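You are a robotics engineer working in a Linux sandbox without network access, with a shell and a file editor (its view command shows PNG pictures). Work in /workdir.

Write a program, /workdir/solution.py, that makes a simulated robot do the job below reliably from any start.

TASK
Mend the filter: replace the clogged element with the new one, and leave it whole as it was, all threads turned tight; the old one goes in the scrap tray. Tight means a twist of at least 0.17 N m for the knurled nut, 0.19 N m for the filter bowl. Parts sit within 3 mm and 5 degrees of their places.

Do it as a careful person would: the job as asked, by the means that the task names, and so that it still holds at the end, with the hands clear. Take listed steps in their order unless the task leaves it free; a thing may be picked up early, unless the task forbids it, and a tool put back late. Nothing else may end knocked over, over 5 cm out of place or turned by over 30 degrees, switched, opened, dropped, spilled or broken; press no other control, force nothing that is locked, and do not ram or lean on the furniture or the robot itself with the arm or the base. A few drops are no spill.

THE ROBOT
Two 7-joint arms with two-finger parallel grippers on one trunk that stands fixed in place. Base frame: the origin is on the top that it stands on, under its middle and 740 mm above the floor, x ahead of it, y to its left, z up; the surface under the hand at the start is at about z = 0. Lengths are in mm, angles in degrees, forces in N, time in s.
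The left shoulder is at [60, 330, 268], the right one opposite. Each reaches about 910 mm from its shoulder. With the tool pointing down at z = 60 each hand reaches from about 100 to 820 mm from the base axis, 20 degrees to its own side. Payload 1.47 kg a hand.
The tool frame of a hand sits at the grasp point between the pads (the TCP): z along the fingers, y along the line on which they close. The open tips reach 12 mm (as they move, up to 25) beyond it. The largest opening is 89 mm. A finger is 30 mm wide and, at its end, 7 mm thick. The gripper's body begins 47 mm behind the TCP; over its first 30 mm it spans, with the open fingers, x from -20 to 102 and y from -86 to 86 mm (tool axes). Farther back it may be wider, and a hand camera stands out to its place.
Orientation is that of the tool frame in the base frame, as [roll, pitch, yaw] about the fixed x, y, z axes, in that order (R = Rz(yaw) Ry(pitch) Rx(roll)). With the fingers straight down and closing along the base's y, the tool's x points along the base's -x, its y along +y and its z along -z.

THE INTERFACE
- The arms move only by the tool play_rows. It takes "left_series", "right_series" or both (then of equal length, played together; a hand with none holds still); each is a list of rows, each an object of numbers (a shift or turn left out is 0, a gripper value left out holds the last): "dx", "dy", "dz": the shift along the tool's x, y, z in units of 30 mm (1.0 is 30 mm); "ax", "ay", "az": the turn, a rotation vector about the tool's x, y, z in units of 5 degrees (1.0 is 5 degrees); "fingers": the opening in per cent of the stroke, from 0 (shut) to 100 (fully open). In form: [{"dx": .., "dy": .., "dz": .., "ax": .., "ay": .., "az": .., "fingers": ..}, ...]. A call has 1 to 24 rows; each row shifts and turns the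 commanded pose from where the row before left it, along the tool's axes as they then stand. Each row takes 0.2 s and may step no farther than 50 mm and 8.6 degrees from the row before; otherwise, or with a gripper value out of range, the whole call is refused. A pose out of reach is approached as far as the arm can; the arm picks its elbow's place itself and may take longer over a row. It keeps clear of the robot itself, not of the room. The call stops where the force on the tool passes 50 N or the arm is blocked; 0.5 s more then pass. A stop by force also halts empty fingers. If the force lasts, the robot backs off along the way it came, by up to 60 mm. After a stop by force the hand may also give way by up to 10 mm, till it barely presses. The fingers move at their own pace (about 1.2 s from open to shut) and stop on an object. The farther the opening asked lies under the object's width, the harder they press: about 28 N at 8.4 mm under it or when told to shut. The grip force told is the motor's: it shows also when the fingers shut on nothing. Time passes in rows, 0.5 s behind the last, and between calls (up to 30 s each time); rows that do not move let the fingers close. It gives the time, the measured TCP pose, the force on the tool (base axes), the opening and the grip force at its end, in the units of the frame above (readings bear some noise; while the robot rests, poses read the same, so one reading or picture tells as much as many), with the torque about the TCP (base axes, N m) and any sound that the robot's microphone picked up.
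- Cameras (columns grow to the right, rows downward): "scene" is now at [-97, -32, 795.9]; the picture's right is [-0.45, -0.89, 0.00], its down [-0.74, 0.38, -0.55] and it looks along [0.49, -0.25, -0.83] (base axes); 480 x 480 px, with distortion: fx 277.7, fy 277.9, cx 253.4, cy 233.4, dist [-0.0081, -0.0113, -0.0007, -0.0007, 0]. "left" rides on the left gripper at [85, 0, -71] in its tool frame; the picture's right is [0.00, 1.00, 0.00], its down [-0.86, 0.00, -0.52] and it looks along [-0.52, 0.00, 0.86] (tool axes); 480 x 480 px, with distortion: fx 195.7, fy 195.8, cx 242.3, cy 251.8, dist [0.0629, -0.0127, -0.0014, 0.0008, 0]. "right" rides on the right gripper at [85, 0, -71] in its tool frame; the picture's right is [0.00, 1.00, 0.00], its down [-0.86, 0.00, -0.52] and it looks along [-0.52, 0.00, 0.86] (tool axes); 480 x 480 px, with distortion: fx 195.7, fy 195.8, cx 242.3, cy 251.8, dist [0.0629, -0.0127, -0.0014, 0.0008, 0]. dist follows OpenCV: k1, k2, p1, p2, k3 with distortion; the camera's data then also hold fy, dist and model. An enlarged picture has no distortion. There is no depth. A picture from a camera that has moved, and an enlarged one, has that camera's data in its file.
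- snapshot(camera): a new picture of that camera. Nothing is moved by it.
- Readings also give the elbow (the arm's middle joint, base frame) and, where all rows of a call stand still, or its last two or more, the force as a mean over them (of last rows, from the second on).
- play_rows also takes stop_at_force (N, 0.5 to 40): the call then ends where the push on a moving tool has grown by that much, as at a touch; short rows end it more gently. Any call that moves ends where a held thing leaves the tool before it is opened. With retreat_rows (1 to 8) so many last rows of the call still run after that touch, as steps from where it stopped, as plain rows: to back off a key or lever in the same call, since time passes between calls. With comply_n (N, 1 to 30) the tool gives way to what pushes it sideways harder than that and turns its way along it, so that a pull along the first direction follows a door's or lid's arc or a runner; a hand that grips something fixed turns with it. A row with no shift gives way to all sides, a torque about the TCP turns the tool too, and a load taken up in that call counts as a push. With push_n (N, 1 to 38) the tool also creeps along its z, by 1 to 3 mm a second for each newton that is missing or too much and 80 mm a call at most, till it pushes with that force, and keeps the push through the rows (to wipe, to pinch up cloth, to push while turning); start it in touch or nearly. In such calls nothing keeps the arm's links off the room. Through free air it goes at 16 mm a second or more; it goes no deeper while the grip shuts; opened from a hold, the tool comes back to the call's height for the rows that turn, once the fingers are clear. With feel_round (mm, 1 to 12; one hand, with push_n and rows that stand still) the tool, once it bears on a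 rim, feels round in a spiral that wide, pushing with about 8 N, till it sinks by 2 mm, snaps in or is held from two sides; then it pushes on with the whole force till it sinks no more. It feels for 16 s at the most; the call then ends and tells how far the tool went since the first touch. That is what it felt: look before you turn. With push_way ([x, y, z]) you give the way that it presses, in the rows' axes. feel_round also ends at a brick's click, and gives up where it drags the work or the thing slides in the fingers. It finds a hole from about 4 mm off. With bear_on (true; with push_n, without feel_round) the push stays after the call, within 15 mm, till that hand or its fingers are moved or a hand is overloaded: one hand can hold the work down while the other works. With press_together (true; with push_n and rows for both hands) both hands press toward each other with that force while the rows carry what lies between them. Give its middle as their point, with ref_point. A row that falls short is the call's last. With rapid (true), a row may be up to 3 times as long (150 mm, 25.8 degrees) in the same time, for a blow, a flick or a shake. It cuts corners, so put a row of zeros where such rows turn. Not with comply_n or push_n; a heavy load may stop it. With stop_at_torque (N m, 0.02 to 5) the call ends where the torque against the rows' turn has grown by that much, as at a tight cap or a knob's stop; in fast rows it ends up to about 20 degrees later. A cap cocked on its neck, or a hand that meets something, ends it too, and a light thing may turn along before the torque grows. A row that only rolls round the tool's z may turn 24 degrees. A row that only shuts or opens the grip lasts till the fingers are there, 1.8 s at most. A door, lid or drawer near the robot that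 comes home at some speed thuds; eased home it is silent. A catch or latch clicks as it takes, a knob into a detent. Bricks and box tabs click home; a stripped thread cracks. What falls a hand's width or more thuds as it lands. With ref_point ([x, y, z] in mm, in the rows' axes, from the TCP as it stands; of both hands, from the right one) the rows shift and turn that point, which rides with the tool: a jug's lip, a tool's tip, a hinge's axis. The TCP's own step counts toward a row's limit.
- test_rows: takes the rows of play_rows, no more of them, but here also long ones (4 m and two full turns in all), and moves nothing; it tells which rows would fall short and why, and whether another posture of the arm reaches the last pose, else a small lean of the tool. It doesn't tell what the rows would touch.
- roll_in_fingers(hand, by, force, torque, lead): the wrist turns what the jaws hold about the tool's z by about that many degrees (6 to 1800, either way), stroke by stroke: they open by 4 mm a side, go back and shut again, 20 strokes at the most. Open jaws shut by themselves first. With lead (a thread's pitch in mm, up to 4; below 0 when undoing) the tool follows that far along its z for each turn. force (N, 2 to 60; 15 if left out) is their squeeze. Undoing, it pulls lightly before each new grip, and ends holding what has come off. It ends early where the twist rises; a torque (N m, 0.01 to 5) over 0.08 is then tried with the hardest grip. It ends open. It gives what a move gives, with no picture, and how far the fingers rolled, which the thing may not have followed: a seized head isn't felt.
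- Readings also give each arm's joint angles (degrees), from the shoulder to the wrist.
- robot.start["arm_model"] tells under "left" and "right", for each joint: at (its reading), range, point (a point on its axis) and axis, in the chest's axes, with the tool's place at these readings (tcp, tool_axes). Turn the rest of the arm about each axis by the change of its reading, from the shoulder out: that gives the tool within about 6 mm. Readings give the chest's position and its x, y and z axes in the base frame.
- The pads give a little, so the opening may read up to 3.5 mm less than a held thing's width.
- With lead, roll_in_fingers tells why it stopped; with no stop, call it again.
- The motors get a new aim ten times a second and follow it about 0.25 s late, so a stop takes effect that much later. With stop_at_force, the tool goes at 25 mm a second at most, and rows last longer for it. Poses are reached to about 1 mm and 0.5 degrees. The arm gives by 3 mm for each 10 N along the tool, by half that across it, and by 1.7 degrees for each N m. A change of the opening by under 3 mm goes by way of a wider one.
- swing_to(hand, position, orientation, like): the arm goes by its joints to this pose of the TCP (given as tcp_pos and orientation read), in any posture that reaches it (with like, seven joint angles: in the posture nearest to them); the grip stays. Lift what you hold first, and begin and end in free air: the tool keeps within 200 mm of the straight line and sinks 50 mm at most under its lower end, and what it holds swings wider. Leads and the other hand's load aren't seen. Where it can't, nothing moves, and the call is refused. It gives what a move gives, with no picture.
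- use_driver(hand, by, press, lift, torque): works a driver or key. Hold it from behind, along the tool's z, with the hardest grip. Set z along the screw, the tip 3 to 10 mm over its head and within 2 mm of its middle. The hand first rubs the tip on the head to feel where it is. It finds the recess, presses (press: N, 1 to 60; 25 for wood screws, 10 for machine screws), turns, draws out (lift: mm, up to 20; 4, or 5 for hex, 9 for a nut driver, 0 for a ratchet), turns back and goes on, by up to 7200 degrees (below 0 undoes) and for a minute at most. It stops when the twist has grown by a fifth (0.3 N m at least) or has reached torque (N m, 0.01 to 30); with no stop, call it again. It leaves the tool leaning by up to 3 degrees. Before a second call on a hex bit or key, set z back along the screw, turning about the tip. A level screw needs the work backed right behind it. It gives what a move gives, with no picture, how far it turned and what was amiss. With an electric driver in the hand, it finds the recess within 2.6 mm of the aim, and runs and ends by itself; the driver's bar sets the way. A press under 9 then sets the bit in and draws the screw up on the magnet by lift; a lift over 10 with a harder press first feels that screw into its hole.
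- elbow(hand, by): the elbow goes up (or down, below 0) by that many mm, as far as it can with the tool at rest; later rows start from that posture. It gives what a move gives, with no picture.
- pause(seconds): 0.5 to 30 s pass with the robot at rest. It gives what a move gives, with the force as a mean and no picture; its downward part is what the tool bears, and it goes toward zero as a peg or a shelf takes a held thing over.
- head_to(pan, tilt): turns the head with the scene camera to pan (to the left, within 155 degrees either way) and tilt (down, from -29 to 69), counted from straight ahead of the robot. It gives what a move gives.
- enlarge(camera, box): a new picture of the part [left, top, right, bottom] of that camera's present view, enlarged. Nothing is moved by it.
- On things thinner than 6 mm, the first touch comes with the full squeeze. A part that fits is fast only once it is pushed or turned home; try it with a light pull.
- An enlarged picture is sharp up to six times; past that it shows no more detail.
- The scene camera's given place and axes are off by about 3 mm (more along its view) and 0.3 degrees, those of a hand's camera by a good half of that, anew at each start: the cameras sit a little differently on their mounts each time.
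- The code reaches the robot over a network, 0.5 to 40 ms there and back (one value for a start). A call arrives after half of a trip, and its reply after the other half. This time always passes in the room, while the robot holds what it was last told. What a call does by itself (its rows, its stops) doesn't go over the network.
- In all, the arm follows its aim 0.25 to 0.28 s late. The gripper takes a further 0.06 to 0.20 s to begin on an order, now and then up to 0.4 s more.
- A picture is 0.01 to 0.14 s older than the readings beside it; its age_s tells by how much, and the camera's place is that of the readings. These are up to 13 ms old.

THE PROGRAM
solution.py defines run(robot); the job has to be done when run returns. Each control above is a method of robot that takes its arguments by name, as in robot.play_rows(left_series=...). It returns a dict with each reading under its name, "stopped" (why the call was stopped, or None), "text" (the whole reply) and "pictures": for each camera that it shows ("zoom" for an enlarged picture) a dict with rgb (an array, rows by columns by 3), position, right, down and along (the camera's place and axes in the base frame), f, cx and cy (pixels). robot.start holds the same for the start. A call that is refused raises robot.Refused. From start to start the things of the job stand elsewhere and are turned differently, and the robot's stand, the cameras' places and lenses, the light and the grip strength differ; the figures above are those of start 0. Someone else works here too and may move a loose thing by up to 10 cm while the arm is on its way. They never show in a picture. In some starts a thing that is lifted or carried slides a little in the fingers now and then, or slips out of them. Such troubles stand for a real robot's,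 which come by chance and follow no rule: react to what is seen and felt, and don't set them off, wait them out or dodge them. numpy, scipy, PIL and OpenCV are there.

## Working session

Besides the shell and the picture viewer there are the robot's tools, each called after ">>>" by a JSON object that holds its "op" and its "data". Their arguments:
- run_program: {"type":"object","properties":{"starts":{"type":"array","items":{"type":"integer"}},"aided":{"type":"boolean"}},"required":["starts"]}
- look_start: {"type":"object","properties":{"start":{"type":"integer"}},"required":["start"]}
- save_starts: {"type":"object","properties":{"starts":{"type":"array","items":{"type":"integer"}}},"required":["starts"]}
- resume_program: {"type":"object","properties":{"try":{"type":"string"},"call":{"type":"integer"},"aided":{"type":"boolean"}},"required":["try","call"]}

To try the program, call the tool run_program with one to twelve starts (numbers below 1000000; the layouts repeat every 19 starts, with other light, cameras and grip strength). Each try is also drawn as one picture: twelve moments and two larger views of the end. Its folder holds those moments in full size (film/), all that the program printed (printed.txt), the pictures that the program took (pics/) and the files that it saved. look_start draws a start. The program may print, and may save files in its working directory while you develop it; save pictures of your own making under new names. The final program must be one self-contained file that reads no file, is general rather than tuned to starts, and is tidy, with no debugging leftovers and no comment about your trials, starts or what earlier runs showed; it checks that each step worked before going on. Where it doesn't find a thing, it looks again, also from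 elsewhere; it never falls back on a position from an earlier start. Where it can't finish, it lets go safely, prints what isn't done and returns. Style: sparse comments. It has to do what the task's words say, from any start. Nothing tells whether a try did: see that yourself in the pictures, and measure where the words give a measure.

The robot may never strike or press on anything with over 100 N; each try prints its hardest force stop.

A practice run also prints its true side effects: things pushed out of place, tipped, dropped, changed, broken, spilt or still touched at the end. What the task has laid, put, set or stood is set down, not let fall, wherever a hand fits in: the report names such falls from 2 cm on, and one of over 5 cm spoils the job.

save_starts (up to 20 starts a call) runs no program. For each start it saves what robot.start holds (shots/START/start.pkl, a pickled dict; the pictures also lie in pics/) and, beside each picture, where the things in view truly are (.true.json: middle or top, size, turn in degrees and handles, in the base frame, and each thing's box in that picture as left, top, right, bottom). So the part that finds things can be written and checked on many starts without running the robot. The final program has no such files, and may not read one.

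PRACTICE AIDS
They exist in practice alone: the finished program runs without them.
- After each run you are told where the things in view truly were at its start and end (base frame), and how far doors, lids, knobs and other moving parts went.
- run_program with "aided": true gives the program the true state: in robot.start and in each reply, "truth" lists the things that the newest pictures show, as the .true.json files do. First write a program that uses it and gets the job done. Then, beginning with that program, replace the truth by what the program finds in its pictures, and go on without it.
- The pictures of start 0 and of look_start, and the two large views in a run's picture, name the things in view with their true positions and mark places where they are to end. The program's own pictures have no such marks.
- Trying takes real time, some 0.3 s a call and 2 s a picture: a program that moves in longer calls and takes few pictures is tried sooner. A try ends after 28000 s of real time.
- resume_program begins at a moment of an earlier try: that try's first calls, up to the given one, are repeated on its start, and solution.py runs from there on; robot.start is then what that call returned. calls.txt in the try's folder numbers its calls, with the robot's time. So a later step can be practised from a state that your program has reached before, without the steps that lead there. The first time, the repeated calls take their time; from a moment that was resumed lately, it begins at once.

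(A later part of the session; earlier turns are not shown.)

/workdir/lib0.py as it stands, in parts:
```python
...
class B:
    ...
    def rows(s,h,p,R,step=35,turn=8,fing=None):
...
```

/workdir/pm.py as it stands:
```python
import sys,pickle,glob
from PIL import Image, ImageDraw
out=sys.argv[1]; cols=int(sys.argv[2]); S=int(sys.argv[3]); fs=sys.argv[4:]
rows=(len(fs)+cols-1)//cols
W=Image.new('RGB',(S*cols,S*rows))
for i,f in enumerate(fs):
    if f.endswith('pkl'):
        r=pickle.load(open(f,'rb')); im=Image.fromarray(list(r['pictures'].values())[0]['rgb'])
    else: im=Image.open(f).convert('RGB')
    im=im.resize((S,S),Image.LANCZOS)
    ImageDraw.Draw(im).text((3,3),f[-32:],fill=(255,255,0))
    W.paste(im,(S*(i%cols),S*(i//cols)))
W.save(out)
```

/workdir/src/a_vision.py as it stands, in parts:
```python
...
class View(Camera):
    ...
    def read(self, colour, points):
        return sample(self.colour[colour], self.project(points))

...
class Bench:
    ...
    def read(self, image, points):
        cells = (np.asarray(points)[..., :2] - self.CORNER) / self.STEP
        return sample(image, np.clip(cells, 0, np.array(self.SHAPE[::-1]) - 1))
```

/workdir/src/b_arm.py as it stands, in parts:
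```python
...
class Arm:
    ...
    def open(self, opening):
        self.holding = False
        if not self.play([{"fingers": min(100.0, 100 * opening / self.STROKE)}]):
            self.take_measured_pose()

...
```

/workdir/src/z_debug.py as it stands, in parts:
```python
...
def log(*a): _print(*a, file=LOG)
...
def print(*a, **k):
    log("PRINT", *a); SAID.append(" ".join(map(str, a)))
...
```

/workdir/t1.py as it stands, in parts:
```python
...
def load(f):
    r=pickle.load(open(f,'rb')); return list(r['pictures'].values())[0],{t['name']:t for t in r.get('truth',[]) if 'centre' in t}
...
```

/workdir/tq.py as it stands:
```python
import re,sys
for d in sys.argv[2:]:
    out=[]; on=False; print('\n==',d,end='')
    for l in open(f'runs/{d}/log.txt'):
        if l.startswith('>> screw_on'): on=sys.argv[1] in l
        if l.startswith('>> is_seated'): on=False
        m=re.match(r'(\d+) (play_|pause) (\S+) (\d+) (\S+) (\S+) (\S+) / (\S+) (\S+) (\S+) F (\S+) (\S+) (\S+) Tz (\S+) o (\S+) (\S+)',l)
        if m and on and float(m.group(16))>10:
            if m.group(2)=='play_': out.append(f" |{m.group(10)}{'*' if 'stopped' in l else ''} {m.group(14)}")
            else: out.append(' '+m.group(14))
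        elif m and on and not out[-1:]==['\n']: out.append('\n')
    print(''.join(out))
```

>>> {"op": "run_program", "data": {"starts": [1,2,3,7,9,11,13,14,15,16,17,18], "aided": true}}

```text
start 1: the program ran to its end; ended at 683 s after 462 calls; force stops 0; side effects: none; picture: runs/023_start1/film.png
truly, at the start (base frame, mm): new element middle [114.0, -228.0, 25.0], turned 170.0 degrees; blue end disc middle [285.0, -155.0, 89.0], turned -90.0 degrees; knurled nut middle [285.0, -155.0, 101.0], turned -90.0 degrees; filter bowl middle [285.0, -155.0, 77.0], turned -90.0 degrees; clogged element middle [285.0, -155.0, 59.0], turned -90.0 degrees; scrap tray top [275.0, -345.0, 4.0], turned -90.0 degrees; leaflet middle [469.0, -246.0, 133.0], turned -98.0 degrees; scrap tray middle [275.0, -345.0, 15.0], turned -90.0 degrees
truly, at the end (base frame, mm): new element middle [285.0, -156.0, 59.0], turned -144.0 degrees; blue end disc middle [285.0, -154.0, 88.0], turned -90.0 degrees; knurled nut middle [285.0, -155.0, 100.0], turned -15.0 degrees; filter bowl middle [285.0, -155.0, 77.0], turned -12.0 degrees; clogged element middle [278.0, -344.0, 29.0], turned 118.0 degrees; scrap tray top [275.0, -345.0, 4.0], turned -90.0 degrees; leaflet middle [469.0, -246.0, 133.0], turned -98.0 degrees; scrap tray middle [275.0, -345.0, 15.0], turned -90.0 degrees; wiring chart middle [574.0, 515.0, 133.0], turned -90.0 degrees; yellow plug middle [317.0, 249.0, 6.0], turned -180.0 degrees; blue plug middle [281.0, 349.0, 7.0], turned -180.0 degrees
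retries 0 ['The filter is mended.'] t 682.9 n 462 el -380.7 cpu 33

start 2: the program ran to its end; ended at 691 s after 461 calls; force stops 0; side effects: none; picture: runs/023_start2/film.png
truly, at the start (base frame, mm): new element middle [88.0, -164.0, 25.0], turned 98.0 degrees; blue end disc middle [285.0, -155.0, 89.0], turned -90.0 degrees; knurled nut middle [285.0, -155.0, 101.0], turned -90.0 degrees; filter bowl middle [285.0, -155.0, 77.0], turned -90.0 degrees; clogged element middle [285.0, -155.0, 59.0], turned -90.0 degrees; scrap tray top [275.0, -345.0, 4.0], turned -90.0 degrees; leaflet middle [506.0, -111.0, 133.0], turned -97.0 degrees; scrap tray middle [275.0, -345.0, 15.0], turned -90.0 degrees
truly, at the end (base frame, mm): new element middle [285.0, -155.0, 59.0], turned 105.0 degrees; blue end disc middle [285.0, -155.0, 88.0], turned -90.0 degrees; knurled nut middle [285.0, -155.0, 100.0], turned -14.0 degrees; filter bowl middle [285.0, -155.0, 77.0], turned -11.0 degrees; clogged element middle [278.0, -344.0, 29.0], turned 178.0 degrees; scrap tray top [275.0, -345.0, 4.0], turned -90.0 degrees; leaflet middle [506.0, -111.0, 133.0], turned -97.0 degrees; scrap tray middle [275.0, -345.0, 15.0], turned -90.0 degrees; wiring chart middle [574.0, 515.0, 133.0], turned -90.0 degrees; yellow plug middle [317.0, 249.0, 6.0], turned -180.0 degrees; blue plug middle [281.0, 349.0, 7.0], turned -180.0 degrees
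retries 0 ['The filter is mended.'] t 690.6 n 461 el -419.2 cpu 35

start 3: the program ran to its end; ended at 760 s after 512 calls; force stops 0; side effects: none; picture: runs/023_start3/film.png
truly, at the start (base frame, mm): new element middle [192.0, -163.0, 25.0], turned 160.0 degrees; blue end disc middle [335.0, -205.0, 89.0], turned -90.0 degrees; knurled nut middle [335.0, -205.0, 101.0], turned -90.0 degrees; filter bowl middle [335.0, -205.0, 77.0], turned -90.0 degrees; clogged element middle [335.0, -205.0, 59.0], turned -90.0 degrees; scrap tray top [325.0, -395.0, 4.0], turned -90.0 degrees; leaflet middle [571.0, -177.0, 133.0], turned -82.0 degrees; scrap tray middle [325.0, -395.0, 15.0], turned -90.0 degrees; yellow plug middle [367.0, 199.0, 6.0], turned -180.0 degrees
truly, at the end (base frame, mm): new element middle [335.0, -205.0, 59.0], turned 133.0 degrees; blue end disc middle [335.0, -204.0, 88.0], turned -91.0 degrees; knurled nut middle [335.0, -205.0, 100.0], turned -19.0 degrees; filter bowl middle [335.0, -205.0, 77.0], turned -13.0 degrees; clogged element middle [327.0, -396.0, 29.0], turned -129.0 degrees; scrap tray top [325.0, -395.0, 4.0], turned -90.0 degrees; leaflet middle [571.0, -177.0, 133.0], turned -82.0 degrees; scrap tray middle [325.0, -395.0, 15.0], turned -90.0 degrees; blue plug middle [331.0, 299.0, 7.0], turned -180.0 degrees; wiring chart middle [624.0, 465.0, 133.0], turned -90.0 degrees; yellow plug middle [367.0, 199.0, 6.0], turned -180.0 degrees; purple plug middle [296.0, 251.0, 7.0], turned -180.0 degrees; red plug middle [262.0, 281.0, 6.0], turned 180.0 degrees
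retries 1 ['The filter is mended.'] t 759.6 n 512 el -338.6 cpu 40

start 7: the program ran to its end; ended at 285 s after 203 calls; force stops 0; side effects: none; picture: runs/023_start7/film.png
truly, at the start (base frame, mm): new element middle [343.0, -74.0, 25.0], turned -64.0 degrees; blue end disc middle [285.0, -155.0, 89.0], turned -90.0 degrees; knurled nut middle [285.0, -155.0, 101.0], turned -90.0 degrees; filter bowl middle [285.0, -155.0, 77.0], turned -90.0 degrees; clogged element middle [285.0, -155.0, 59.0], turned -90.0 degrees; scrap tray top [275.0, -345.0, 4.0], turned -90.0 degrees; scrap tray middle [275.0, -345.0, 15.0], turned -90.0 degrees; leaflet middle [532.0, -282.0, 133.0], turned -96.0 degrees
truly, at the end (base frame, mm): new element middle [343.0, -74.0, 25.0], turned -64.0 degrees; blue end disc middle [414.0, -26.0, 5.0], turned -42.0 degrees; knurled nut middle [185.0, -54.0, 8.0], turned 44.0 degrees; filter bowl middle [277.0, 79.0, 43.0], turned -90.0 degrees; clogged element middle [285.0, -155.0, 59.0], turned -90.0 degrees; scrap tray top [275.0, -345.0, 4.0], turned -90.0 degrees; leaflet middle [532.0, -282.0, 133.0], turned -96.0 degrees; yellow plug middle [317.0, 249.0, 6.0], turned -180.0 degrees; scrap tray middle [275.0, -345.0, 15.0], turned -90.0 degrees; wiring chart middle [574.0, 515.0, 133.0], turned -90.0 degrees; blue plug middle [281.0, 349.0, 7.0], turned -180.0 degrees; purple plug middle [246.0, 301.0, 7.0], turned -180.0 degrees
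retries 1 [' if score > 0.2]\n                                       ~~~~~~~~~~^^^^^^^^^^^^^^^^^^^^^^^^^^^^^^^^^^^^\n  File "solution.py", line 332, in guess_part\n    groups = [[Pose(at(centre, floor), UP)]] + tumbled * tumbled_poses(kind, centre, floor)\n                                               ~~~~~~~~^~~~~~~~~~~~~~~~~~~~~~~~~~~~~~~~~~~~\nTypeError: can\'t multiply sequence by non-int of type \'numpy.bool\'\n'] t 284.7 n 203 el -375.2 cpu 15

start 9: the program ran to its end; ended at 690 s after 463 calls; force stops 0; side effects: none; picture: runs/023_start9/film.png
truly, at the start (base frame, mm): new element middle [188.0, -321.0, 25.0], turned -176.0 degrees; blue end disc middle [335.0, -205.0, 89.0], turned -90.0 degrees; knurled nut middle [335.0, -205.0, 101.0], turned -90.0 degrees; filter bowl middle [335.0, -205.0, 77.0], turned -90.0 degrees; clogged element middle [335.0, -205.0, 59.0], turned -90.0 degrees; scrap tray top [325.0, -395.0, 4.0], turned -90.0 degrees; scrap tray middle [325.0, -395.0, 15.0], turned -90.0 degrees; leaflet middle [586.0, -303.0, 133.0], turned -86.0 degrees
truly, at the end (base frame, mm): new element middle [335.0, -205.0, 59.0], turned 165.0 degrees; blue end disc middle [335.0, -204.0, 88.0], turned -90.0 degrees; knurled nut middle [335.0, -205.0, 100.0], turned -14.0 degrees; filter bowl middle [335.0, -205.0, 77.0], turned -13.0 degrees; clogged element middle [326.0, -395.0, 29.0], turned -129.0 degrees; scrap tray top [325.0, -395.0, 4.0], turned -90.0 degrees; scrap tray middle [325.0, -395.0, 15.0], turned -90.0 degrees; leaflet middle [586.0, -303.0, 133.0], turned -86.0 degrees; blue plug middle [331.0, 299.0, 7.0], turned -180.0 degrees; wiring chart middle [624.0, 465.0, 133.0], turned -90.0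 degrees; yellow plug middle [367.0, 199.0, 6.0], turned -180.0 degrees; purple plug middle [296.0, 251.0, 7.0], turned -180.0 degrees; red plug middle [262.0, 281.0, 6.0], turned 180.0 degrees
retries 0 ['The filter is mended.'] t 689.8 n 463 el -336.8 cpu 38

start 11: the program ran to its end; ended at 769 s after 495 calls; force stops 0; side effects: none; picture: runs/023_start11/film.png
truly, at the start (base frame, mm): new element middle [173.0, -205.0, 25.0], turned 127.0 degrees; blue end disc middle [285.0, -105.0, 89.0], turned -90.0 degrees; knurled nut middle [285.0, -105.0, 101.0], turned -90.0 degrees; filter bowl middle [285.0, -105.0, 77.0], turned -90.0 degrees; clogged element middle [285.0, -105.0, 59.0], turned -90.0 degrees; scrap tray top [275.0, -295.0, 4.0], turned -90.0 degrees; leaflet middle [522.0, -10.0, 133.0], turned -75.0 degrees; scrap tray middle [275.0, -295.0, 15.0], turned -90.0 degrees
truly, at the end (base frame, mm): new element middle [285.0, -106.0, 59.0], turned 113.0 degrees; blue end disc middle [285.0, -105.0, 88.0], turned -91.0 degrees; knurled nut middle [285.0, -105.0, 100.0], turned -122.0 degrees; filter bowl middle [285.0, -105.0, 77.0], turned -12.0 degrees; clogged element middle [279.0, -294.0, 29.0], turned -126.0 degrees; scrap tray top [275.0, -295.0, 4.0], turned -90.0 degrees; leaflet middle [522.0, -10.0, 133.0], turned -75.0 degrees; scrap tray middle [275.0, -295.0, 15.0], turned -90.0 degrees; yellow plug middle [317.0, 299.0, 6.0], turned -180.0 degrees; blue plug middle [281.0, 399.0, 7.0], turned -180.0 degrees; purple plug middle [246.0, 351.0, 7.0], turned -180.0 degrees
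retries 1 ['The filter is mended.'] t 769.0 n 495 el -383.8 cpu 41

start 13: the program ran to its end; ended at 685 s after 457 calls; force stops 0; side effects: none; picture: runs/023_start13/film.png
truly, at the start (base frame, mm): new element middle [174.0, -181.0, 25.0], turned -166.0 degrees; blue end disc middle [285.0, -155.0, 89.0], turned -90.0 degrees; knurled nut middle [285.0, -155.0, 101.0], turned -90.0 degrees; filter bowl middle [285.0, -155.0, 77.0], turned -90.0 degrees; clogged element middle [285.0, -155.0, 59.0], turned -90.0 degrees; scrap tray top [275.0, -345.0, 4.0], turned -90.0 degrees; scrap tray middle [275.0, -345.0, 15.0], turned -90.0 degrees; leaflet middle [515.0, -187.0, 133.0], turned -104.0 degrees
truly, at the end (base frame, mm): new element middle [285.0, -156.0, 59.0], turned 119.0 degrees; blue end disc middle [285.0, -155.0, 88.0], turned -90.0 degrees; knurled nut middle [285.0, -155.0, 100.0], turned -15.0 degrees; filter bowl middle [285.0, -155.0, 77.0], turned -6.0 degrees; clogged element middle [279.0, -345.0, 29.0], turned -132.0 degrees; scrap tray top [275.0, -345.0, 4.0], turned -90.0 degrees; leaflet middle [515.0, -187.0, 133.0], turned -104.0 degrees; scrap tray middle [275.0, -345.0, 15.0], turned -90.0 degrees; wiring chart middle [574.0, 515.0, 133.0], turned -90.0 degrees; yellow plug middle [317.0, 249.0, 6.0], turned -180.0 degrees; blue plug middle [281.0, 349.0, 7.0], turned -180.0 degrees
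retries 0 ['The filter is mended.'] t 684.6 n 457 el -447.4 cpu 35

start 14: the program ran to its end; ended at 676 s after 460 calls; force stops 0; side effects: none; picture: runs/023_start14/film.png
truly, at the start (base frame, mm): new element middle [360.0, -105.0, 25.0], turned 48.0 degrees; blue end disc middle [335.0, -205.0, 89.0], turned -90.0 degrees; knurled nut middle [335.0, -205.0, 101.0], turned -90.0 degrees; filter bowl middle [335.0, -205.0, 77.0], turned -90.0 degrees; clogged element middle [335.0, -205.0, 59.0], turned -90.0 degrees; scrap tray top [325.0, -395.0, 4.0], turned -90.0 degrees; scrap tray middle [325.0, -395.0, 15.0], turned -90.0 degrees; leaflet middle [551.0, -261.0, 133.0], turned -92.0 degrees; yellow plug middle [367.0, 199.0, 6.0], turned -180.0 degrees
truly, at the end (base frame, mm): new element middle [335.0, -205.0, 59.0], turned -15.0 degrees; blue end disc middle [335.0, -204.0, 88.0], turned -70.0 degrees; knurled nut middle [335.0, -205.0, 100.0], turned -14.0 degrees; filter bowl middle [335.0, -205.0, 77.0], turned -13.0 degrees; clogged element middle [328.0, -396.0, 29.0], turned -129.0 degrees; scrap tray top [325.0, -395.0, 4.0], turned -90.0 degrees; leaflet middle [551.0, -261.0, 133.0], turned -92.0 degrees; scrap tray middle [325.0, -395.0, 15.0], turned -90.0 degrees; blue plug middle [331.0, 299.0, 7.0], turned -180.0 degrees; wiring chart middle [624.0, 465.0, 133.0], turned -90.0 degrees; yellow plug middle [367.0, 199.0, 6.0], turned -180.0 degrees; purple plug middle [296.0, 251.0, 7.0], turned -180.0 degrees; red plug middle [262.0, 281.0, 6.0], turned 180.0 degrees
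retries 0 ['The filter is mended.'] t 676.4 n 460 el -344.6 cpu 31

start 15: the program ran to its end; ended at 680 s after 457 calls; force stops 0; side effects: none; picture: runs/023_start15/film.png
truly, at the start (base frame, mm): new element middle [222.0, -243.0, 25.0], turned 54.0 degrees; blue end disc middle [285.0, -155.0, 89.0], turned -90.0 degrees; knurled nut middle [285.0, -155.0, 101.0], turned -90.0 degrees; filter bowl middle [285.0, -155.0, 77.0], turned -90.0 degrees; clogged element middle [285.0, -155.0, 59.0], turned -90.0 degrees; scrap tray top [275.0, -345.0, 4.0], turned -90.0 degrees; leaflet middle [491.0, -113.0, 133.0], turned -99.0 degrees; scrap tray middle [275.0, -345.0, 15.0], turned -90.0 degrees
truly, at the end (base frame, mm): new element middle [285.0, -154.0, 59.0], turned 133.0 degrees; blue end disc middle [285.0, -155.0, 88.0], turned 140.0 degrees; knurled nut middle [285.0, -155.0, 100.0], turned -15.0 degrees; filter bowl middle [285.0, -155.0, 77.0], turned -12.0 degrees; clogged element middle [278.0, -345.0, 29.0], turned -161.0 degrees; scrap tray top [275.0, -345.0, 4.0], turned -90.0 degrees; leaflet middle [491.0, -113.0, 133.0], turned -99.0 degrees; scrap tray middle [275.0, -345.0, 15.0], turned -90.0 degrees; wiring chart middle [574.0, 515.0, 133.0], turned -90.0 degrees; yellow plug middle [317.0, 249.0, 6.0], turned -180.0 degrees; blue plug middle [281.0, 349.0, 7.0], turned -180.0 degrees; purple plug middle [246.0, 301.0, 7.0], turned -180.0 degrees
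retries 0 ['The filter is mended.'] t 679.6 n 457 el -380.7 cpu 37

start 16: the program ran to its end; ended at 692 s after 461 calls; force stops 0; side effects: none; picture: runs/023_start16/film.png
truly, at the start (base frame, mm): new element middle [240.0, -38.0, 25.0], turned -85.0 degrees; blue end disc middle [285.0, -155.0, 89.0], turned -90.0 degrees; knurled nut middle [285.0, -155.0, 101.0], turned -90.0 degrees; filter bowl middle [285.0, -155.0, 77.0], turned -90.0 degrees; clogged element middle [285.0, -155.0, 59.0], turned -90.0 degrees; scrap tray top [275.0, -345.0, 4.0], turned -90.0 degrees; leaflet middle [529.0, -76.0, 133.0], turned -94.0 degrees; scrap tray middle [275.0, -345.0, 15.0], turned -90.0 degrees
truly, at the end (base frame, mm): new element middle [286.0, -155.0, 59.0], turned -155.0 degrees; blue end disc middle [286.0, -155.0, 88.0], turned -80.0 degrees; knurled nut middle [285.0, -155.0, 100.0], turned -27.0 degrees; filter bowl middle [285.0, -155.0, 77.0], turned -9.0 degrees; clogged element middle [277.0, -345.0, 29.0], turned -132.0 degrees; scrap tray top [275.0, -345.0, 4.0], turned -90.0 degrees; leaflet middle [529.0, -76.0, 133.0], turned -94.0 degrees; scrap tray middle [275.0, -345.0, 15.0], turned -90.0 degrees; wiring chart middle [574.0, 515.0, 133.0], turned -90.0 degrees; yellow plug middle [317.0, 249.0, 6.0], turned -180.0 degrees; blue plug middle [281.0, 349.0, 7.0], turned -180.0 degrees
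retries 0 ['The filter is mended.'] t 692.3 n 461 el -370.3 cpu 36

start 17: the program ran to its end; ended at 707 s after 463 calls; force stops 0; side effects: none; picture: runs/023_start17/film.png
truly, at the start (base frame, mm): new element middle [220.0, -292.0, 25.0], turned 179.0 degrees; blue end disc middle [335.0, -205.0, 89.0], turned -90.0 degrees; knurled nut middle [335.0, -205.0, 101.0], turned -90.0 degrees; filter bowl middle [335.0, -205.0, 77.0], turned -90.0 degrees; clogged element middle [335.0, -205.0, 59.0], turned -90.0 degrees; scrap tray top [325.0, -395.0, 4.0], turned -90.0 degrees; leaflet middle [537.0, -231.0, 133.0], turned -90.0 degrees; scrap tray middle [325.0, -395.0, 15.0], turned -90.0 degrees
truly, at the end (base frame, mm): new element middle [335.0, -205.0, 59.0], turned -120.0 degrees; blue end disc middle [335.0, -205.0, 88.0], turned -90.0 degrees; knurled nut middle [335.0, -205.0, 100.0], turned -17.0 degrees; filter bowl middle [335.0, -205.0, 77.0], turned -14.0 degrees; clogged element middle [325.0, -395.0, 29.0], turned -129.0 degrees; scrap tray top [325.0, -395.0, 4.0], turned -90.0 degrees; leaflet middle [537.0, -231.0, 133.0], turned -90.0 degrees; scrap tray middle [325.0, -395.0, 15.0], turned -90.0 degrees; blue plug middle [331.0, 299.0, 7.0], turned -180.0 degrees; wiring chart middle [624.0, 465.0, 133.0], turned -90.0 degrees; purple plug middle [296.0, 251.0, 7.0], turned -180.0 degrees; yellow plug middle [367.0, 199.0, 6.0], turned -180.0 degrees; red plug middle [262.0, 281.0, 6.0], turned 180.0 degrees
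retries 0 ['The filter is mended.'] t 707.0 n 463 el -345.1 cpu 37

start 18: the program ran to its end; ended at 641 s after 478 calls; force stops 0; side effects: none; picture: runs/023_start18/film.png
truly, at the start (base frame, mm): new element middle [107.0, -35.0, 25.0], turned 30.0 degrees; blue end disc middle [235.0, -155.0, 89.0], turned -90.0 degrees; knurled nut middle [235.0, -155.0, 101.0], turned -90.0 degrees; filter bowl middle [235.0, -155.0, 77.0], turned -90.0 degrees; clogged element middle [235.0, -155.0, 59.0], turned -90.0 degrees; scrap tray top [225.0, -345.0, 4.0], turned -90.0 degrees; leaflet middle [453.0, -253.0, 133.0], turned -79.0 degrees; scrap tray middle [225.0, -345.0, 15.0], turned -90.0 degrees
truly, at the end (base frame, mm): new element middle [236.0, -155.0, 59.0], turned 5.0 degrees; blue end disc middle [235.0, -155.0, 89.0], turned -90.0 degrees; knurled nut middle [344.0, 14.0, 8.0], turned -73.0 degrees; filter bowl middle [235.0, 76.0, 43.0], turned -94.0 degrees; clogged element middle [229.0, -344.0, 29.0], turned -170.0 degrees; scrap tray top [225.0, -345.0, 4.0], turned -90.0 degrees; leaflet middle [453.0, -253.0, 133.0], turned -79.0 degrees; yellow plug middle [267.0, 249.0, 6.0], turned -180.0 degrees; purple plug middle [196.0, 301.0, 7.0], turned -180.0 degrees; green plug middle [127.0, 271.0, 6.0], turned 180.0 degrees; wiring chart middle [524.0, 515.0, 133.0], turned -90.0 degrees; blue plug middle [231.0, 349.0, 7.0], turned -180.0 degrees; red plug middle [162.0, 331.0, 6.0], turned 180.0 degrees; scrap tray middle [225.0, -345.0, 15.0], turned -90.0 degrees
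retries 0 ["Stopped: the knurled nut can't be stood up. Not done: fit the knurled nut; fit the filter bowl."] t 641.0 n 478 el -442.5 cpu 56
```

```bash
cd /workdir && grep -n "PRINT\|== STEP" runs/023_start11/log.txt | cut -c1-120; grep -n PRINT runs/023_start{3,7}/log.txt; grep "roll_" runs/023_start11/log.txt | cut -d'#' -f1 | sed 's/ \/ .* Tz/ Tz/' | cut -c1-330; grep -A40 "STEP ('fit', 'knurled" runs/023_start18/log.txt | grep -v "swing\|test_rows" | sed "s/\[('new e.*('knurl/('knurl/; s/, ('filte.*//" | cut -d'#' -f1 | cut -c1-150
```

```text
1:== STEP ('survey', None) at call 0
27:== STEP ('lay_aside', 'filter bowl') at call 18
123:== STEP ('lay_aside', 'knurled nut') at call 77
273:== STEP ('lay_aside', 'blue end disc') at call 180
320:== STEP ('discard_old', None) at call 203
372:== STEP ('fit', 'new element') at call 228
405:PRINT Trying again: the arm was held up (stopped in row 6 (right hand): the arm was blocked (forearm on something ou
406:== STEP ('fit', 'new element') at call 245
498:== STEP ('fit', 'blue end disc') at call 294
556:== STEP ('fit', 'knurled nut') at call 324
710:== STEP ('fit', 'filter bowl') at call 425
824:PRINT The filter is mended.
825:== STEP ('<lambda>', None) at call 494
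runs/023_start3/log.txt:506:PRINT Trying again: the blue end disc doesn't go on.
runs/023_start3/log.txt:862:PRINT The filter is mended.
runs/023_start7/log.txt:310:PRINT Trying again: the part slipped out of the fingers.
420 roll_ 638.1 0 285.2 -104.9 120.6 Tz 0.03 o 37.2 0.1 J1 -6.6 el -274.2 | the twist at the wrist rose to the torque asked for hardest press of base, trunk or arm so far: 53 N stops so far: 1 fingers rolled: 17.0 strokes: 2 
488 roll_ 761.6 0 285.1 -105.0 103.7 Tz -0.03 o 70.0 0.0 J1 0.1 el -291.6 | the twist at the wrist rose to the torque asked for hardest press of base, trunk or arm so far: 53 N stops so far: 1 fingers rolled: 1.0 strokes: 2 
== STEP ('fit', 'knurled nut') at call 322
>> locate knurled nut
325 snapshot ('knurl', [345.0, 16.0, 8.0], 0)
326 enlarge ('knurl', [345.0, 16.0, 8.0], 0)
   fit knurled nut [344.9  16.4   7.5] [  0.   0. 100.] 0.95
>> pick_up knurled nut
>> approach
327 play_ 440.3 1 339.8 9.4 214.6 / 179.9 0.1 50.6 F -0.1 -0.7 0.2 Tz 0.02 o 47.0 0.1 J1 -33.6 el -224.9 |  
   stance w 10 lean 10
330 play_ 445.7 17 346.7 17.9 66.1 / -179.9 10.0 40.7 F -0.7 0.0 -0.1 Tz -0.02 o 46.2 0.1 J1 -70.9 el -134.2 |  
331 enlarge ('knurl', [345.0, 16.0, 8.0], 0)
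   fit knurled nut [345.   16.4   7.5] [  0.   0. 100.] 0.94
332 play_ 446.6 1 346.5 18.0 66.3 / -179.8 10.0 40.7 F 0.1 0.3 0.8 Tz 0.01 o 46.2 0.0 J1 -70.9 el -134.2 |  
>> grip knurled nut
333 play_ 448.8 8 345.8 17.6 28.5 / -179.9 10.0 40.7 F 0.2 0.7 -0.2 Tz 0.0 o 46.2 0.0 J1 -74.3 el -115.5 |  
334 play_ 450.1 1 345.7 17.6 28.2 / -179.9 10.0 40.7 F 0.2 1.1 0.6 Tz 0.02 o 25.0 27.8 J1 -74.3 el -115.5 |  
   hold [ 3.6  0.  28. ] 10.0
>> measure_hold
335 enlarge ('knurl', [344.0, 16.0, 8.0], 0)
   fit knurled nut [344.3  16.5   7.3] [ -1.  -1. 100.] 0.82
   hold [ 3.6  0.  28. ] 10.0 mid [344.7  16.8   7.5] True
>> park
>> choose_spot knurled nut
   choose_spot -> [344.9  15.5   0. ]
336 play_ 452.2 7 346.2 17.6 149.9 / -179.9 10.0 40.7 F -0.5 -0.6 -0.3 Tz -0.01 o 25.0 28.1 J1 -62.5 el -173.2 |  
338 snapshot ('knurl', [288.0, 15.0, 129.0], 0)
>> approach
   stance w 10 lean 10
>> set_down
>> measure_hold
341 enlarge ('knurl', [345.0, 15.0, 129.0], 0)
   fit knurled nut [344.3  15.4 128.5] [ -1.  -0. 100.] 0.96
   hold [ 3.6  0.  28. ] 10.0 mid [345.3  15.8 129.2] True
342 play_ 460.4 19 345.5 16.6 57.8 / 179.8 10.0 40.4 F -0.2 -0.3 -0.4 Tz 0.01 o 25.0 27.5 J1 -70.9 el -128.9 |  
```

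```bash
cd /workdir && sed -n 373,408p runs/023_start11/log.txt | sed "s/\[('new e\([^)]*\)).*/\1/; s/ F .* el / el /" | cut -c1-330; echo; python tq.py nut 023_start11 023_start9 2>&1 | tail -30
```

```text
>> locate new element
229 play_ 323.0 1 296.5 -291.7 270.0 / 179.9 -0.1 9.3 el -228.7 |  # [-23.0, -54.1, 22.1, 148.3, 17.8, 83.8, -20.8] [-127.5, -228.7, 481.2]
230 swing 324.5 0 288.6 -206.1 259.6 / 179.9 -0.2 -11.6 el -263.3 |  # [-11.7, -52.3, 29.2, 147.2, 22.8, 81.8, 15.5] [-133.7, -263.3, 486.6]
231 swing 326.0 0 248.4 -122.7 250.5 / 179.7 -0.2 -32.2 el -299.8 |  # [-0.5, -50.8, 36.3, 145.3, 27.4, 80.7, 51.7] [-138.8, -299.8, 486.1]
232 snapshot ', [173.0, -205.0, 25.0], 0
233 enlarge ', [173.0, -205.0, 25.0], 0
   fit new element [ 279.2 -294.3   29. ] [  0.   0. 100.] 0.9
   fit new element [ 279.1 -294.4   29. ] [  0.   0. 100.] 0.9
234 enlarge ', [173.0, -205.0, 25.0], 0
   fit new element [ 173.4 -204.7   25. ] [  0.   0. 100.] 0.88
>> pick_up new element
>> approach
235 play_ 331.8 1 248.6 -123.1 250.4 / 179.8 -0.1 -32.1 el -299.8 |  # [-0.5, -50.8, 36.2, 145.4, 27.4, 80.7, 51.6] [-138.8, -299.8, 486.1]
236 swing 333.3 0 212.3 -163.5 199.1 / -179.8 5.0 2.8 el -325.3 |  # [6.3, -56.1, 31.2, 157.7, 27.9, 80.4, 14.9] [-160.2, -325.3, 467.8]
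237 swing 334.8 0 175.4 -203.4 148.0 / -180.0 9.9 37.7 el -340.6 |  # [9.8, -62.5, 34.7, 167.7, 28.4, 82.2, -19.8] [-179.9, -340.6, 439.7]
238 test_rows every row is in reach
   stance w 10 lean 10
239 play_ 337.4 10 175.4 -204.0 97.6 / -180.0 10.0 37.8 el -343.6 |  # [11.8, -56.3, 40.8, 173.4, 34.5, 70.8, -19.6] [-163.5, -343.6, 462.0]
240 enlarge ', [173.0, -205.0, 25.0], 0
   fit new element [ 174.1 -204.6   25. ] [  0.   0. 100.] 0.78
241 play_ 338.4 1 176.0 -203.1 97.7 / -179.9 9.9 37.8 el -342.7 |  # [11.8, -56.1, 40.9, 173.3, 34.6, 70.6, -19.6] [-161.2, -342.7, 464.4]
>> grip new element
242 play_ 341.2 10 176.4 -202.4 50.3 / -179.9 10.0 37.8 el -364.2 |  # [23.6, -37.9, 31.9, 177.8, 27.7, 49.7, -10.4] [-85.6, -364.2, 527.8]
243 play_ 343.0 1 176.8 -202.9 50.2 / -180.0 10.0 37.8 el -362.3 |  # [23.5, -37.9, 31.8, 177.8, 27.6, 49.6, -10.5] [-83.3, -362.3, 524.1]
   hold [ 5.6 -0.  50. ] 10.0
>> measure_hold
244 enlarge ', [174.0, -205.0, 25.0], 0
   fit new element [ 173.6 -205.5   24.2] [ -0.  -0. 100.] 0.74
   hold [ 5.6 -0.  50. ] 10.0 mid [ 174.3 -204.9   25. ] True
>> put_on new element
>> approach
245 play_ 346.1 7 174.6 -204.9 120.3 / 179.7 10.4 37.9 el -379.8 | stopped in row 6 (right hand): the arm was blocked (forearm on something outside); the commanded pose is now the measured one the right forearm leant on something, up to 59 N hardest press of base, trunk or arm so far: 53 N stops so far: 1 # [20.1, -55.0, 28.7, 1
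PRINT Trying again: the arm was held up (stopped in row 6 (right hand): the arm was blocked (forearm on something outside); the commanded pose is now the measured one).
== STEP ('fit', 'new element') at call 245
>> park
>> choose_spot new element


== 023_start11 |-60.1 0.03
 |131.8 0.0 |-60.0 -0.01
 |132.0 -0.02 |-60.4 0.05
 |131.8 0.02 |-60.2 -0.01
 |131.8 -0.01 |-60.4 0.0
 |131.7 0.03 |-60.5 0.03
 |131.6 0.0 |-60.4 0.01
 |131.8 -0.02 |-60.3 0.01
 |131.7 -0.01 |-60.4 -0.01
 |131.8 -0.04 |-60.1 0.04
 |131.6 0.02 |-60.4 0.03
 |131.7 0.01 |-29.1* -0.09
 |65.2 -0.04
 |63.8 -0.01 |63.8 0.01 |131.7 -0.02 |131.7 0.04 |131.7 0.0 |131.8* -0.03

== 023_start9 |-80.6 0.0
 |111.5 0.01 |-80.8 0.02
 |111.5 0.02 |-80.9 0.01
 |111.4 0.0 |-80.6 0.0
 |111.4 0.01 |-81.0 0.01
 |111.3 0.0 |-80.8 -0.02
 |111.4 0.01 |-80.7 0.03
 |111.2 0.03 |-80.8 0.03
 |111.1 -0.01 |-80.8 0.05
 |111.1 -0.05 |-81.1 0.01
 |111.2 -0.04 |-80.8 0.01
 |111.1 0.01 |7.8* -0.15
 |44.7 0.04
 |42.4 -0.02 |42.4 -0.02 |111.5 0.0 |111.5 0.03 |111.5 0.01 |111.5* 0.01
```

```bash
cd /workdir && cat > el.py <<'EOF'
import re,sys,glob
import numpy as np
for d in sys.argv[2:]:
    L=open(d+'/log.txt').read().split('\n'); ax=[l for l in L if 'mount' in l][0]; fy=float(re.findall(r'-?[\d.]+',ax)[1]); rows=[]
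    for l in L:
        m=re.match(r'(\d+) (\w+) \S+ \d+ (\S+) (\S+) (\S+) / \S+ (\S+) (\S+) .*# (\[.*\]) (\[.*\])',l)
        if m:
            el=eval(m.group(9)); j=eval(m.group(8)); x,y,z=map(float,m.groups()[2:5]); az=np.degrees(np.arctan2(y+330,x-60))
            rows.append((el[1]-(fy-380),m.group(1),m.group(2),'r %.0f az %.0f z %.0f w %.0f lean %.0f'%(np.hypot(x-60,y+330),az,z,(az-float(m.group(7))+180)%360-180,float(m.group(6))),np.round(j).astype(int).tolist(),np.round(el).astype(int).tolist(),'LEANT' if 'leant' in l else ''))
    for r in sorted(rows)[:int(sys.argv[1])]: print(d[9:],'margin %.0f'%r[0],*r[1:])
EOF
python el.py 2 runs/023_* runs/020_*
```

```text
start1 margin 154 168 play_ r 284 az 38 z 149 w -87 lean 0 [30, -32, 8, 160, 5, 52, -91] [-41, -381, 546] 
start1 margin 160 167 play_ r 285 az 38 z 140 w -87 lean 0 [30, -31, 8, 160, 5, 50, -91] [-35, -375, 548] 
start11 margin 101 246 play_ r 168 az 48 z 171 w 10 lean 10 [19, -60, 24, 165, 19, 83, -12] [-160, -384, 458] 
start11 margin 105 245 play_ r 170 az 48 z 120 w 10 lean 10 [20, -55, 29, 172, 24, 72, -12] [-149, -380, 473] LEANT
start13 margin 88 244 play_ r 189 az 54 z 171 w -49 lean 10 [38, -56, 22, 165, 10, 75, -56] [-122, -447, 471] 
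start13 margin 147 241 play_ r 190 az 53 z 50 w -49 lean 10 [37, -35, 32, 178, 17, 43, -53] [-61, -388, 532] 
start14 margin 240 168 play_ r 301 az 25 z 139 w -87 lean 0 [14, -27, 10, 158, 6, 49, -92] [-24, -345, 554] 
start14 margin 240 169 play_ r 301 az 25 z 148 w -87 lean 0 [14, -28, 10, 157, 6, 51, -92] [-33, -345, 550] 
start15 margin 155 168 play_ r 284 az 38 z 150 w -87 lean -0 [29, -32, 9, 160, 6, 53, -92] [-40, -381, 543] 
start15 margin 158 167 play_ r 284 az 38 z 141 w -87 lean -0 [29, -31, 9, 161, 6, 50, -92] [-35, -378, 546] 
start16 margin 165 169 play_ r 285 az 38 z 150 w -87 lean -0 [26, -32, 12, 159, 8, 53, -94] [-47, -370, 540] 
start16 margin 166 64 play_ r 285 az 38 z 182 w -87 lean 0 [23, -36, 14, 156, 10, 60, -95] [-66, -369, 535] 
start17 margin 240 169 play_ r 302 az 25 z 149 w -87 lean -0 [15, -28, 10, 156, 6, 51, -92] [-28, -345, 550] 
start17 margin 243 168 play_ r 303 az 25 z 140 w -87 lean -0 [15, -26, 10, 157, 6, 49, -92] [-26, -342, 554] 
start18 margin 92 167 play_ r 248 az 45 z 149 w -87 lean -0 [44, -42, 1, 166, 1, 56, -88] [-52, -442, 522] 
start18 margin 99 166 play_ r 247 az 45 z 139 w -87 lean -0 [44, -41, 1, 167, 1, 54, -88] [-48, -435, 524] 
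start2 margin 116 247 play_ r 170 az 79 z 172 w 58 lean 20 [31, -55, 26, 163, 29, 90, 18] [-133, -419, 474] 
start2 margin 157 168 play_ r 285 az 38 z 152 w -87 lean -0 [30, -32, 8, 159, 6, 53, -92] [-43, -379, 544] 
start3 margin 247 169 play_ r 302 az 24 z 150 w -87 lean -0 [13, -28, 11, 156, 7, 51, -92] [-33, -339, 552] 
start3 margin 247 246 play_ r 213 az 51 z 171 w 10 lean 10 [12, -51, 34, 159, 25, 78, -16] [-139, -339, 487] 
start7 margin 159 168 play_ r 287 az 38 z 150 w -87 lean -0 [29, -32, 9, 159, 6, 52, -92] [-40, -375, 546] 
start7 margin 160 167 play_ r 286 az 38 z 139 w -87 lean -0 [29, -31, 9, 160, 6, 50, -92] [-36, -375, 551] 
start9 margin 248 173 swing r 298 az 56 z 150 w -10 lean -0 [15, -37, 41, 156, 28, 57, -33] [-88, -337, 527] 
start9 margin 250 174 swing r 313 az 51 z 150 w -80 lean -0 [18, -29, 34, 154, 20, 53, -96] [-53, -335, 547] 
start0 margin 246 183 play_ r 313 az 52 z 147 w -80 lean -0 [19, -29, 33, 154, 19, 52, -95] [-46, -339, 546] 
start0 margin 246 184 play_ r 313 az 52 z 147 w -80 lean -0 [19, -29, 33, 154, 19, 52, -95] [-46, -339, 546] 
start12 margin 340 69 swing r 270 az 75 z 192 w 59 lean 0 [12, -65, 50, 153, 44, 83, 17] [-192, -346, 424] 
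start12 margin 348 68 swing r 272 az 51 z 193 w 10 lean -0 [12, -48, 35, 155, 27, 69, -15] [-131, -337, 498] 
start18 margin 91 167 play_ r 248 az 45 z 151 w -87 lean 0 [45, -42, 0, 165, 0, 57, -87] [-53, -443, 522] 
start18 margin 99 166 play_ r 248 az 45 z 139 w -87 lean 0 [45, -40, 0, 167, 0, 54, -87] [-47, -436, 522] 
```

```bash
cd /workdir && ls runs/023_start11/ runs/023_start11/film | grep -v pkl | head -30; grep -h "leant" runs/01[3-9]*/log.txt | grep -o "^[0-9]* [a-z_]* \|el -\?[0-9.]*\|the right [a-z ]* leant on something, up to [0-9]* N" | paste - - - | head -12;  grep -c "leant" runs/01[3-9]*/log.txt | grep -v ":0"
```

```text
runs/023_start11/:
calls.txt
film
film.png
log.txt
pics
printed.txt
solution.py

runs/023_start11/film:
00_0s.png
01_39s.png
02_63s.png
03_99s.png
04_140s.png
05_177s.png
06_248s.png
07_312s.png
08_433s.png
09_603s.png
10_675s.png
11_769s.png
213 play_ 	el -431.0	the right forearm leant on something, up to 60 N
224 play_ 	el -445.1	the right forearm leant on something, up to 72 N
235 play_ 	el -431.6	the right forearm leant on something, up to 39 N
244 play_ 	el -432.5	the right forearm leant on something, up to 161 N
253 play_ 	el -442.9	the right forearm leant on something, up to 55 N
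254 play_ 	el -314.6	the right forearm leant on something, up to 6 N
264 play_ 	el -446.4	the right forearm leant on something, up to 46 N
227 play_ 	el -429.8	the right forearm leant on something, up to 31 N
238 play_ 	el -444.5	the right forearm leant on something, up to 47 N
249 play_ 	el -442.9	the right forearm leant on something, up to 41 N
260 play_ 	el -436.7	the right forearm leant on something, up to 44 N
271 play_ 	el -444.7	the right forearm leant on something, up to 50 N
runs/014_start1/log.txt:7
runs/015_start1/log.txt:13
runs/015_start10/log.txt:11
runs/015_start13/log.txt:2
runs/015_start18/log.txt:11
runs/015_start4/log.txt:11
runs/015_start5/log.txt:10
runs/015_start6/log.txt:10
runs/015_start9/log.txt:11
```

```bash
cd /workdir && python pm.py pics/v1.png 2 560 runs/023_start11/film/07_312s.png runs/023_start11/film/08_433s.png runs/023_start13/film/0[7]_*.png runs/023_start18/film/05_*.png
```

```text
(no output)
```

View /workdir/pics/v1.png

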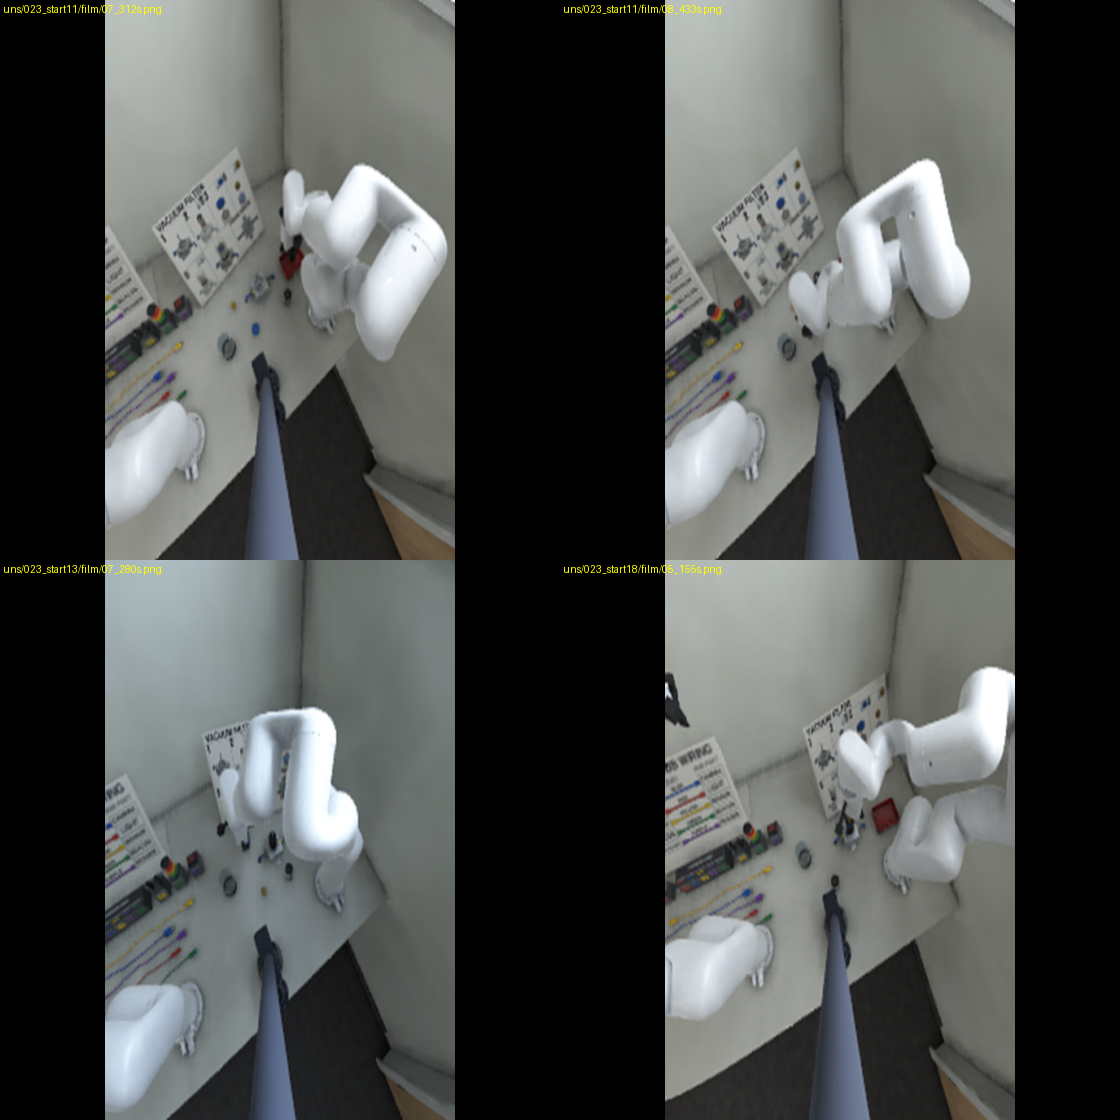

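```bash
cd /workdir && cat > ser.py <<'EOF'
import re,sys
import numpy as np
d,a,b=sys.argv[1],int(sys.argv[2]),int(sys.argv[3]); only=sys.argv[4:] 
for l in open(f'runs/{d}/log.txt'):
    m=re.match(r'(\d+) (\w+) \S+ \d+ (\S+) (\S+) (\S+) / \S+ (\S+) (\S+) .*# (\[.*\]) (\[.*\])',l)
    if m and a<=int(m.group(1))<=b and (not only or m.group(1) in only):
        el=eval(m.group(9)); j=eval(m.group(8)); x,y,z=map(float,m.groups()[2:5]); az=np.degrees(np.arctan2(y+330,x-60))
        print(m.group(1),m.group(2)[:2],'r %.0f az %.0f z %.0f w %.0f l %.0f'%(np.hypot(x-60,y+330),az,z,(az-float(m.group(7))+180)%360-180,float(m.group(6))),*np.round(j).astype(int),'|',*np.round(el).astype(int))
EOF
python ser.py 023_start18 74 92; python ser.py 023_start18 150 170 | awk 'NR%2==1'; python ser.py 023_start13 232 246; python ser.py 023_start2 238 249; python - <<'EOF'
import pickle
s=pickle.load(open('shots/0/start.pkl','rb')); print(s['arm_model']['right']['range'])
EOF
```

```text
74 pl r 442 az 67 z 69 w 10 l -0 -42 -33 107 131 44 47 -22 | -33 -180 508
76 pl r 442 az 67 z 69 w 10 l -0 -42 -33 107 131 44 47 -22 | -37 -181 508
77 pl r 441 az 67 z 119 w 10 l -0 -32 -29 95 130 38 53 -18 | -38 -207 520
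78 pl r 441 az 67 z 146 w 10 l -0 -28 -29 89 129 35 57 -16 | -38 -217 527
79 pl r 441 az 67 z 145 w 10 l 0 -28 -29 90 128 35 57 -16 | -39 -216 524
80 sw r 345 az 56 z 146 w 58 l 0 -8 -36 61 147 37 58 28 | -84 -262 522
81 sw r 248 az 45 z 146 w 105 l 0 1 -55 44 164 38 67 73 | -159 -299 466
83 pl r 248 az 45 z 121 w 105 l 0 1 -52 48 166 41 62 73 | -146 -298 480
84 pl r 248 az 45 z 121 w 105 l 0 1 -52 48 166 41 62 73 | -148 -297 478
85 pl r 248 az 45 z 122 w -87 l 0 38 -38 9 168 7 50 -92 | -58 -410 531
86 pl r 248 az 45 z 121 w -88 l 0 38 -38 9 168 7 50 -93 | -58 -410 531
87 pl r 249 az 45 z 122 w -87 l 0 37 -38 9 168 7 50 -92 | -56 -410 529
88 pl r 248 az 45 z 122 w 105 l -0 1 -52 48 166 41 62 73 | -149 -295 477
89 pl r 247 az 45 z 122 w 105 l -0 1 -52 48 166 41 62 73 | -149 -295 477
90 pl r 247 az 45 z 122 w 105 l -0 1 -52 48 166 41 62 73 | -149 -295 477
91 pl r 247 az 45 z 122 w -87 l 0 38 -38 9 168 7 50 -92 | -55 -412 532
92 pl r 247 az 45 z 122 w -88 l 0 38 -38 9 168 7 50 -92 | -54 -412 531
150 pl r 247 az 45 z 125 w -87 l 0 43 -39 2 168 2 51 -88 | -46 -425 529
152 pl r 248 az 45 z 127 w 105 l -0 6 -49 42 166 36 60 77 | -141 -317 492
154 pl r 247 az 45 z 127 w 105 l -0 6 -49 42 166 36 60 77 | -141 -317 492
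156 pl r 247 az 45 z 128 w -87 l 0 44 -39 2 168 1 51 -88 | -47 -428 528
158 pl r 247 az 45 z 127 w -87 l 0 44 -39 2 168 1 51 -88 | -43 -427 528
160 pl r 248 az 45 z 127 w 105 l -0 7 -49 42 166 35 60 78 | -139 -317 490
162 pl r 248 az 45 z 126 w 105 l -0 7 -49 42 166 35 60 77 | -136 -317 489
164 pl r 247 az 45 z 133 w -87 l -0 44 -40 1 168 1 52 -88 | -47 -435 526
167 pl r 248 az 45 z 149 w -87 l -0 44 -42 1 166 1 56 -88 | -52 -442 522
169 sw r 415 az 56 z 150 w 56 l 0 -30 -32 80 133 38 59 27 | -45 -208 519
234 pl r 280 az 53 z 250 w 80 l -0 3 -52 38 145 29 82 50 | -148 -305 481
235 sw r 234 az 53 z 199 w 15 l 5 11 -54 34 156 27 79 -13 | -155 -343 476
236 sw r 189 az 53 z 148 w -50 l 10 16 -67 44 167 31 79 -75 | -194 -367 417
238 pl r 190 az 53 z 98 w -49 l 10 23 -56 46 173 32 64 -68 | -160 -384 463
240 pl r 190 az 53 z 98 w -49 l 10 23 -56 46 173 32 64 -68 | -159 -385 462
241 pl r 190 az 53 z 50 w -49 l 10 37 -35 32 178 17 43 -53 | -61 -388 532
242 pl r 190 az 53 z 50 w -49 l 10 37 -35 32 178 17 43 -53 | -61 -388 532
244 pl r 189 az 54 z 171 w -49 l 10 38 -56 22 165 10 75 -56 | -122 -447 471
245 sw r 288 az 38 z 172 w 10 l 10 -12 -34 45 147 24 71 -13 | -64 -266 529
238 sw r 207 az 73 z 183 w 16 l 13 12 -62 47 154 35 92 -26 | -185 -340 437
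239 sw r 171 az 79 z 150 w 59 l 20 10 -67 46 163 42 99 1 | -198 -335 418
241 pl r 170 az 79 z 99 w 58 l 20 10 -63 55 168 51 90 0 | -193 -333 428
243 pl r 170 az 79 z 99 w 58 l 20 10 -63 55 168 51 90 0 | -192 -331 425
244 pl r 170 az 79 z 49 w 58 l 20 31 -34 40 174 42 59 12 | -70 -369 533
245 pl r 170 az 79 z 49 w 58 l 20 31 -34 40 174 42 59 12 | -70 -369 533
247 pl r 170 az 79 z 172 w 58 l 20 31 -55 26 163 29 90 18 | -133 -419 474
248 sw r 230 az 58 z 171 w 34 l 20 2 -40 43 151 29 84 0 | -100 -298 516
249 sw r 290 az 38 z 171 w 10 l 20 -28 -28 58 139 22 80 -13 | -20 -238 539
[[-175.0, 175.0], [-116.0, 118.0], [-175.0, 175.0], [-3.0, 181.0], [-175.0, 175.0], [-95.0, 178.0], [-175.0, 175.0]]
```

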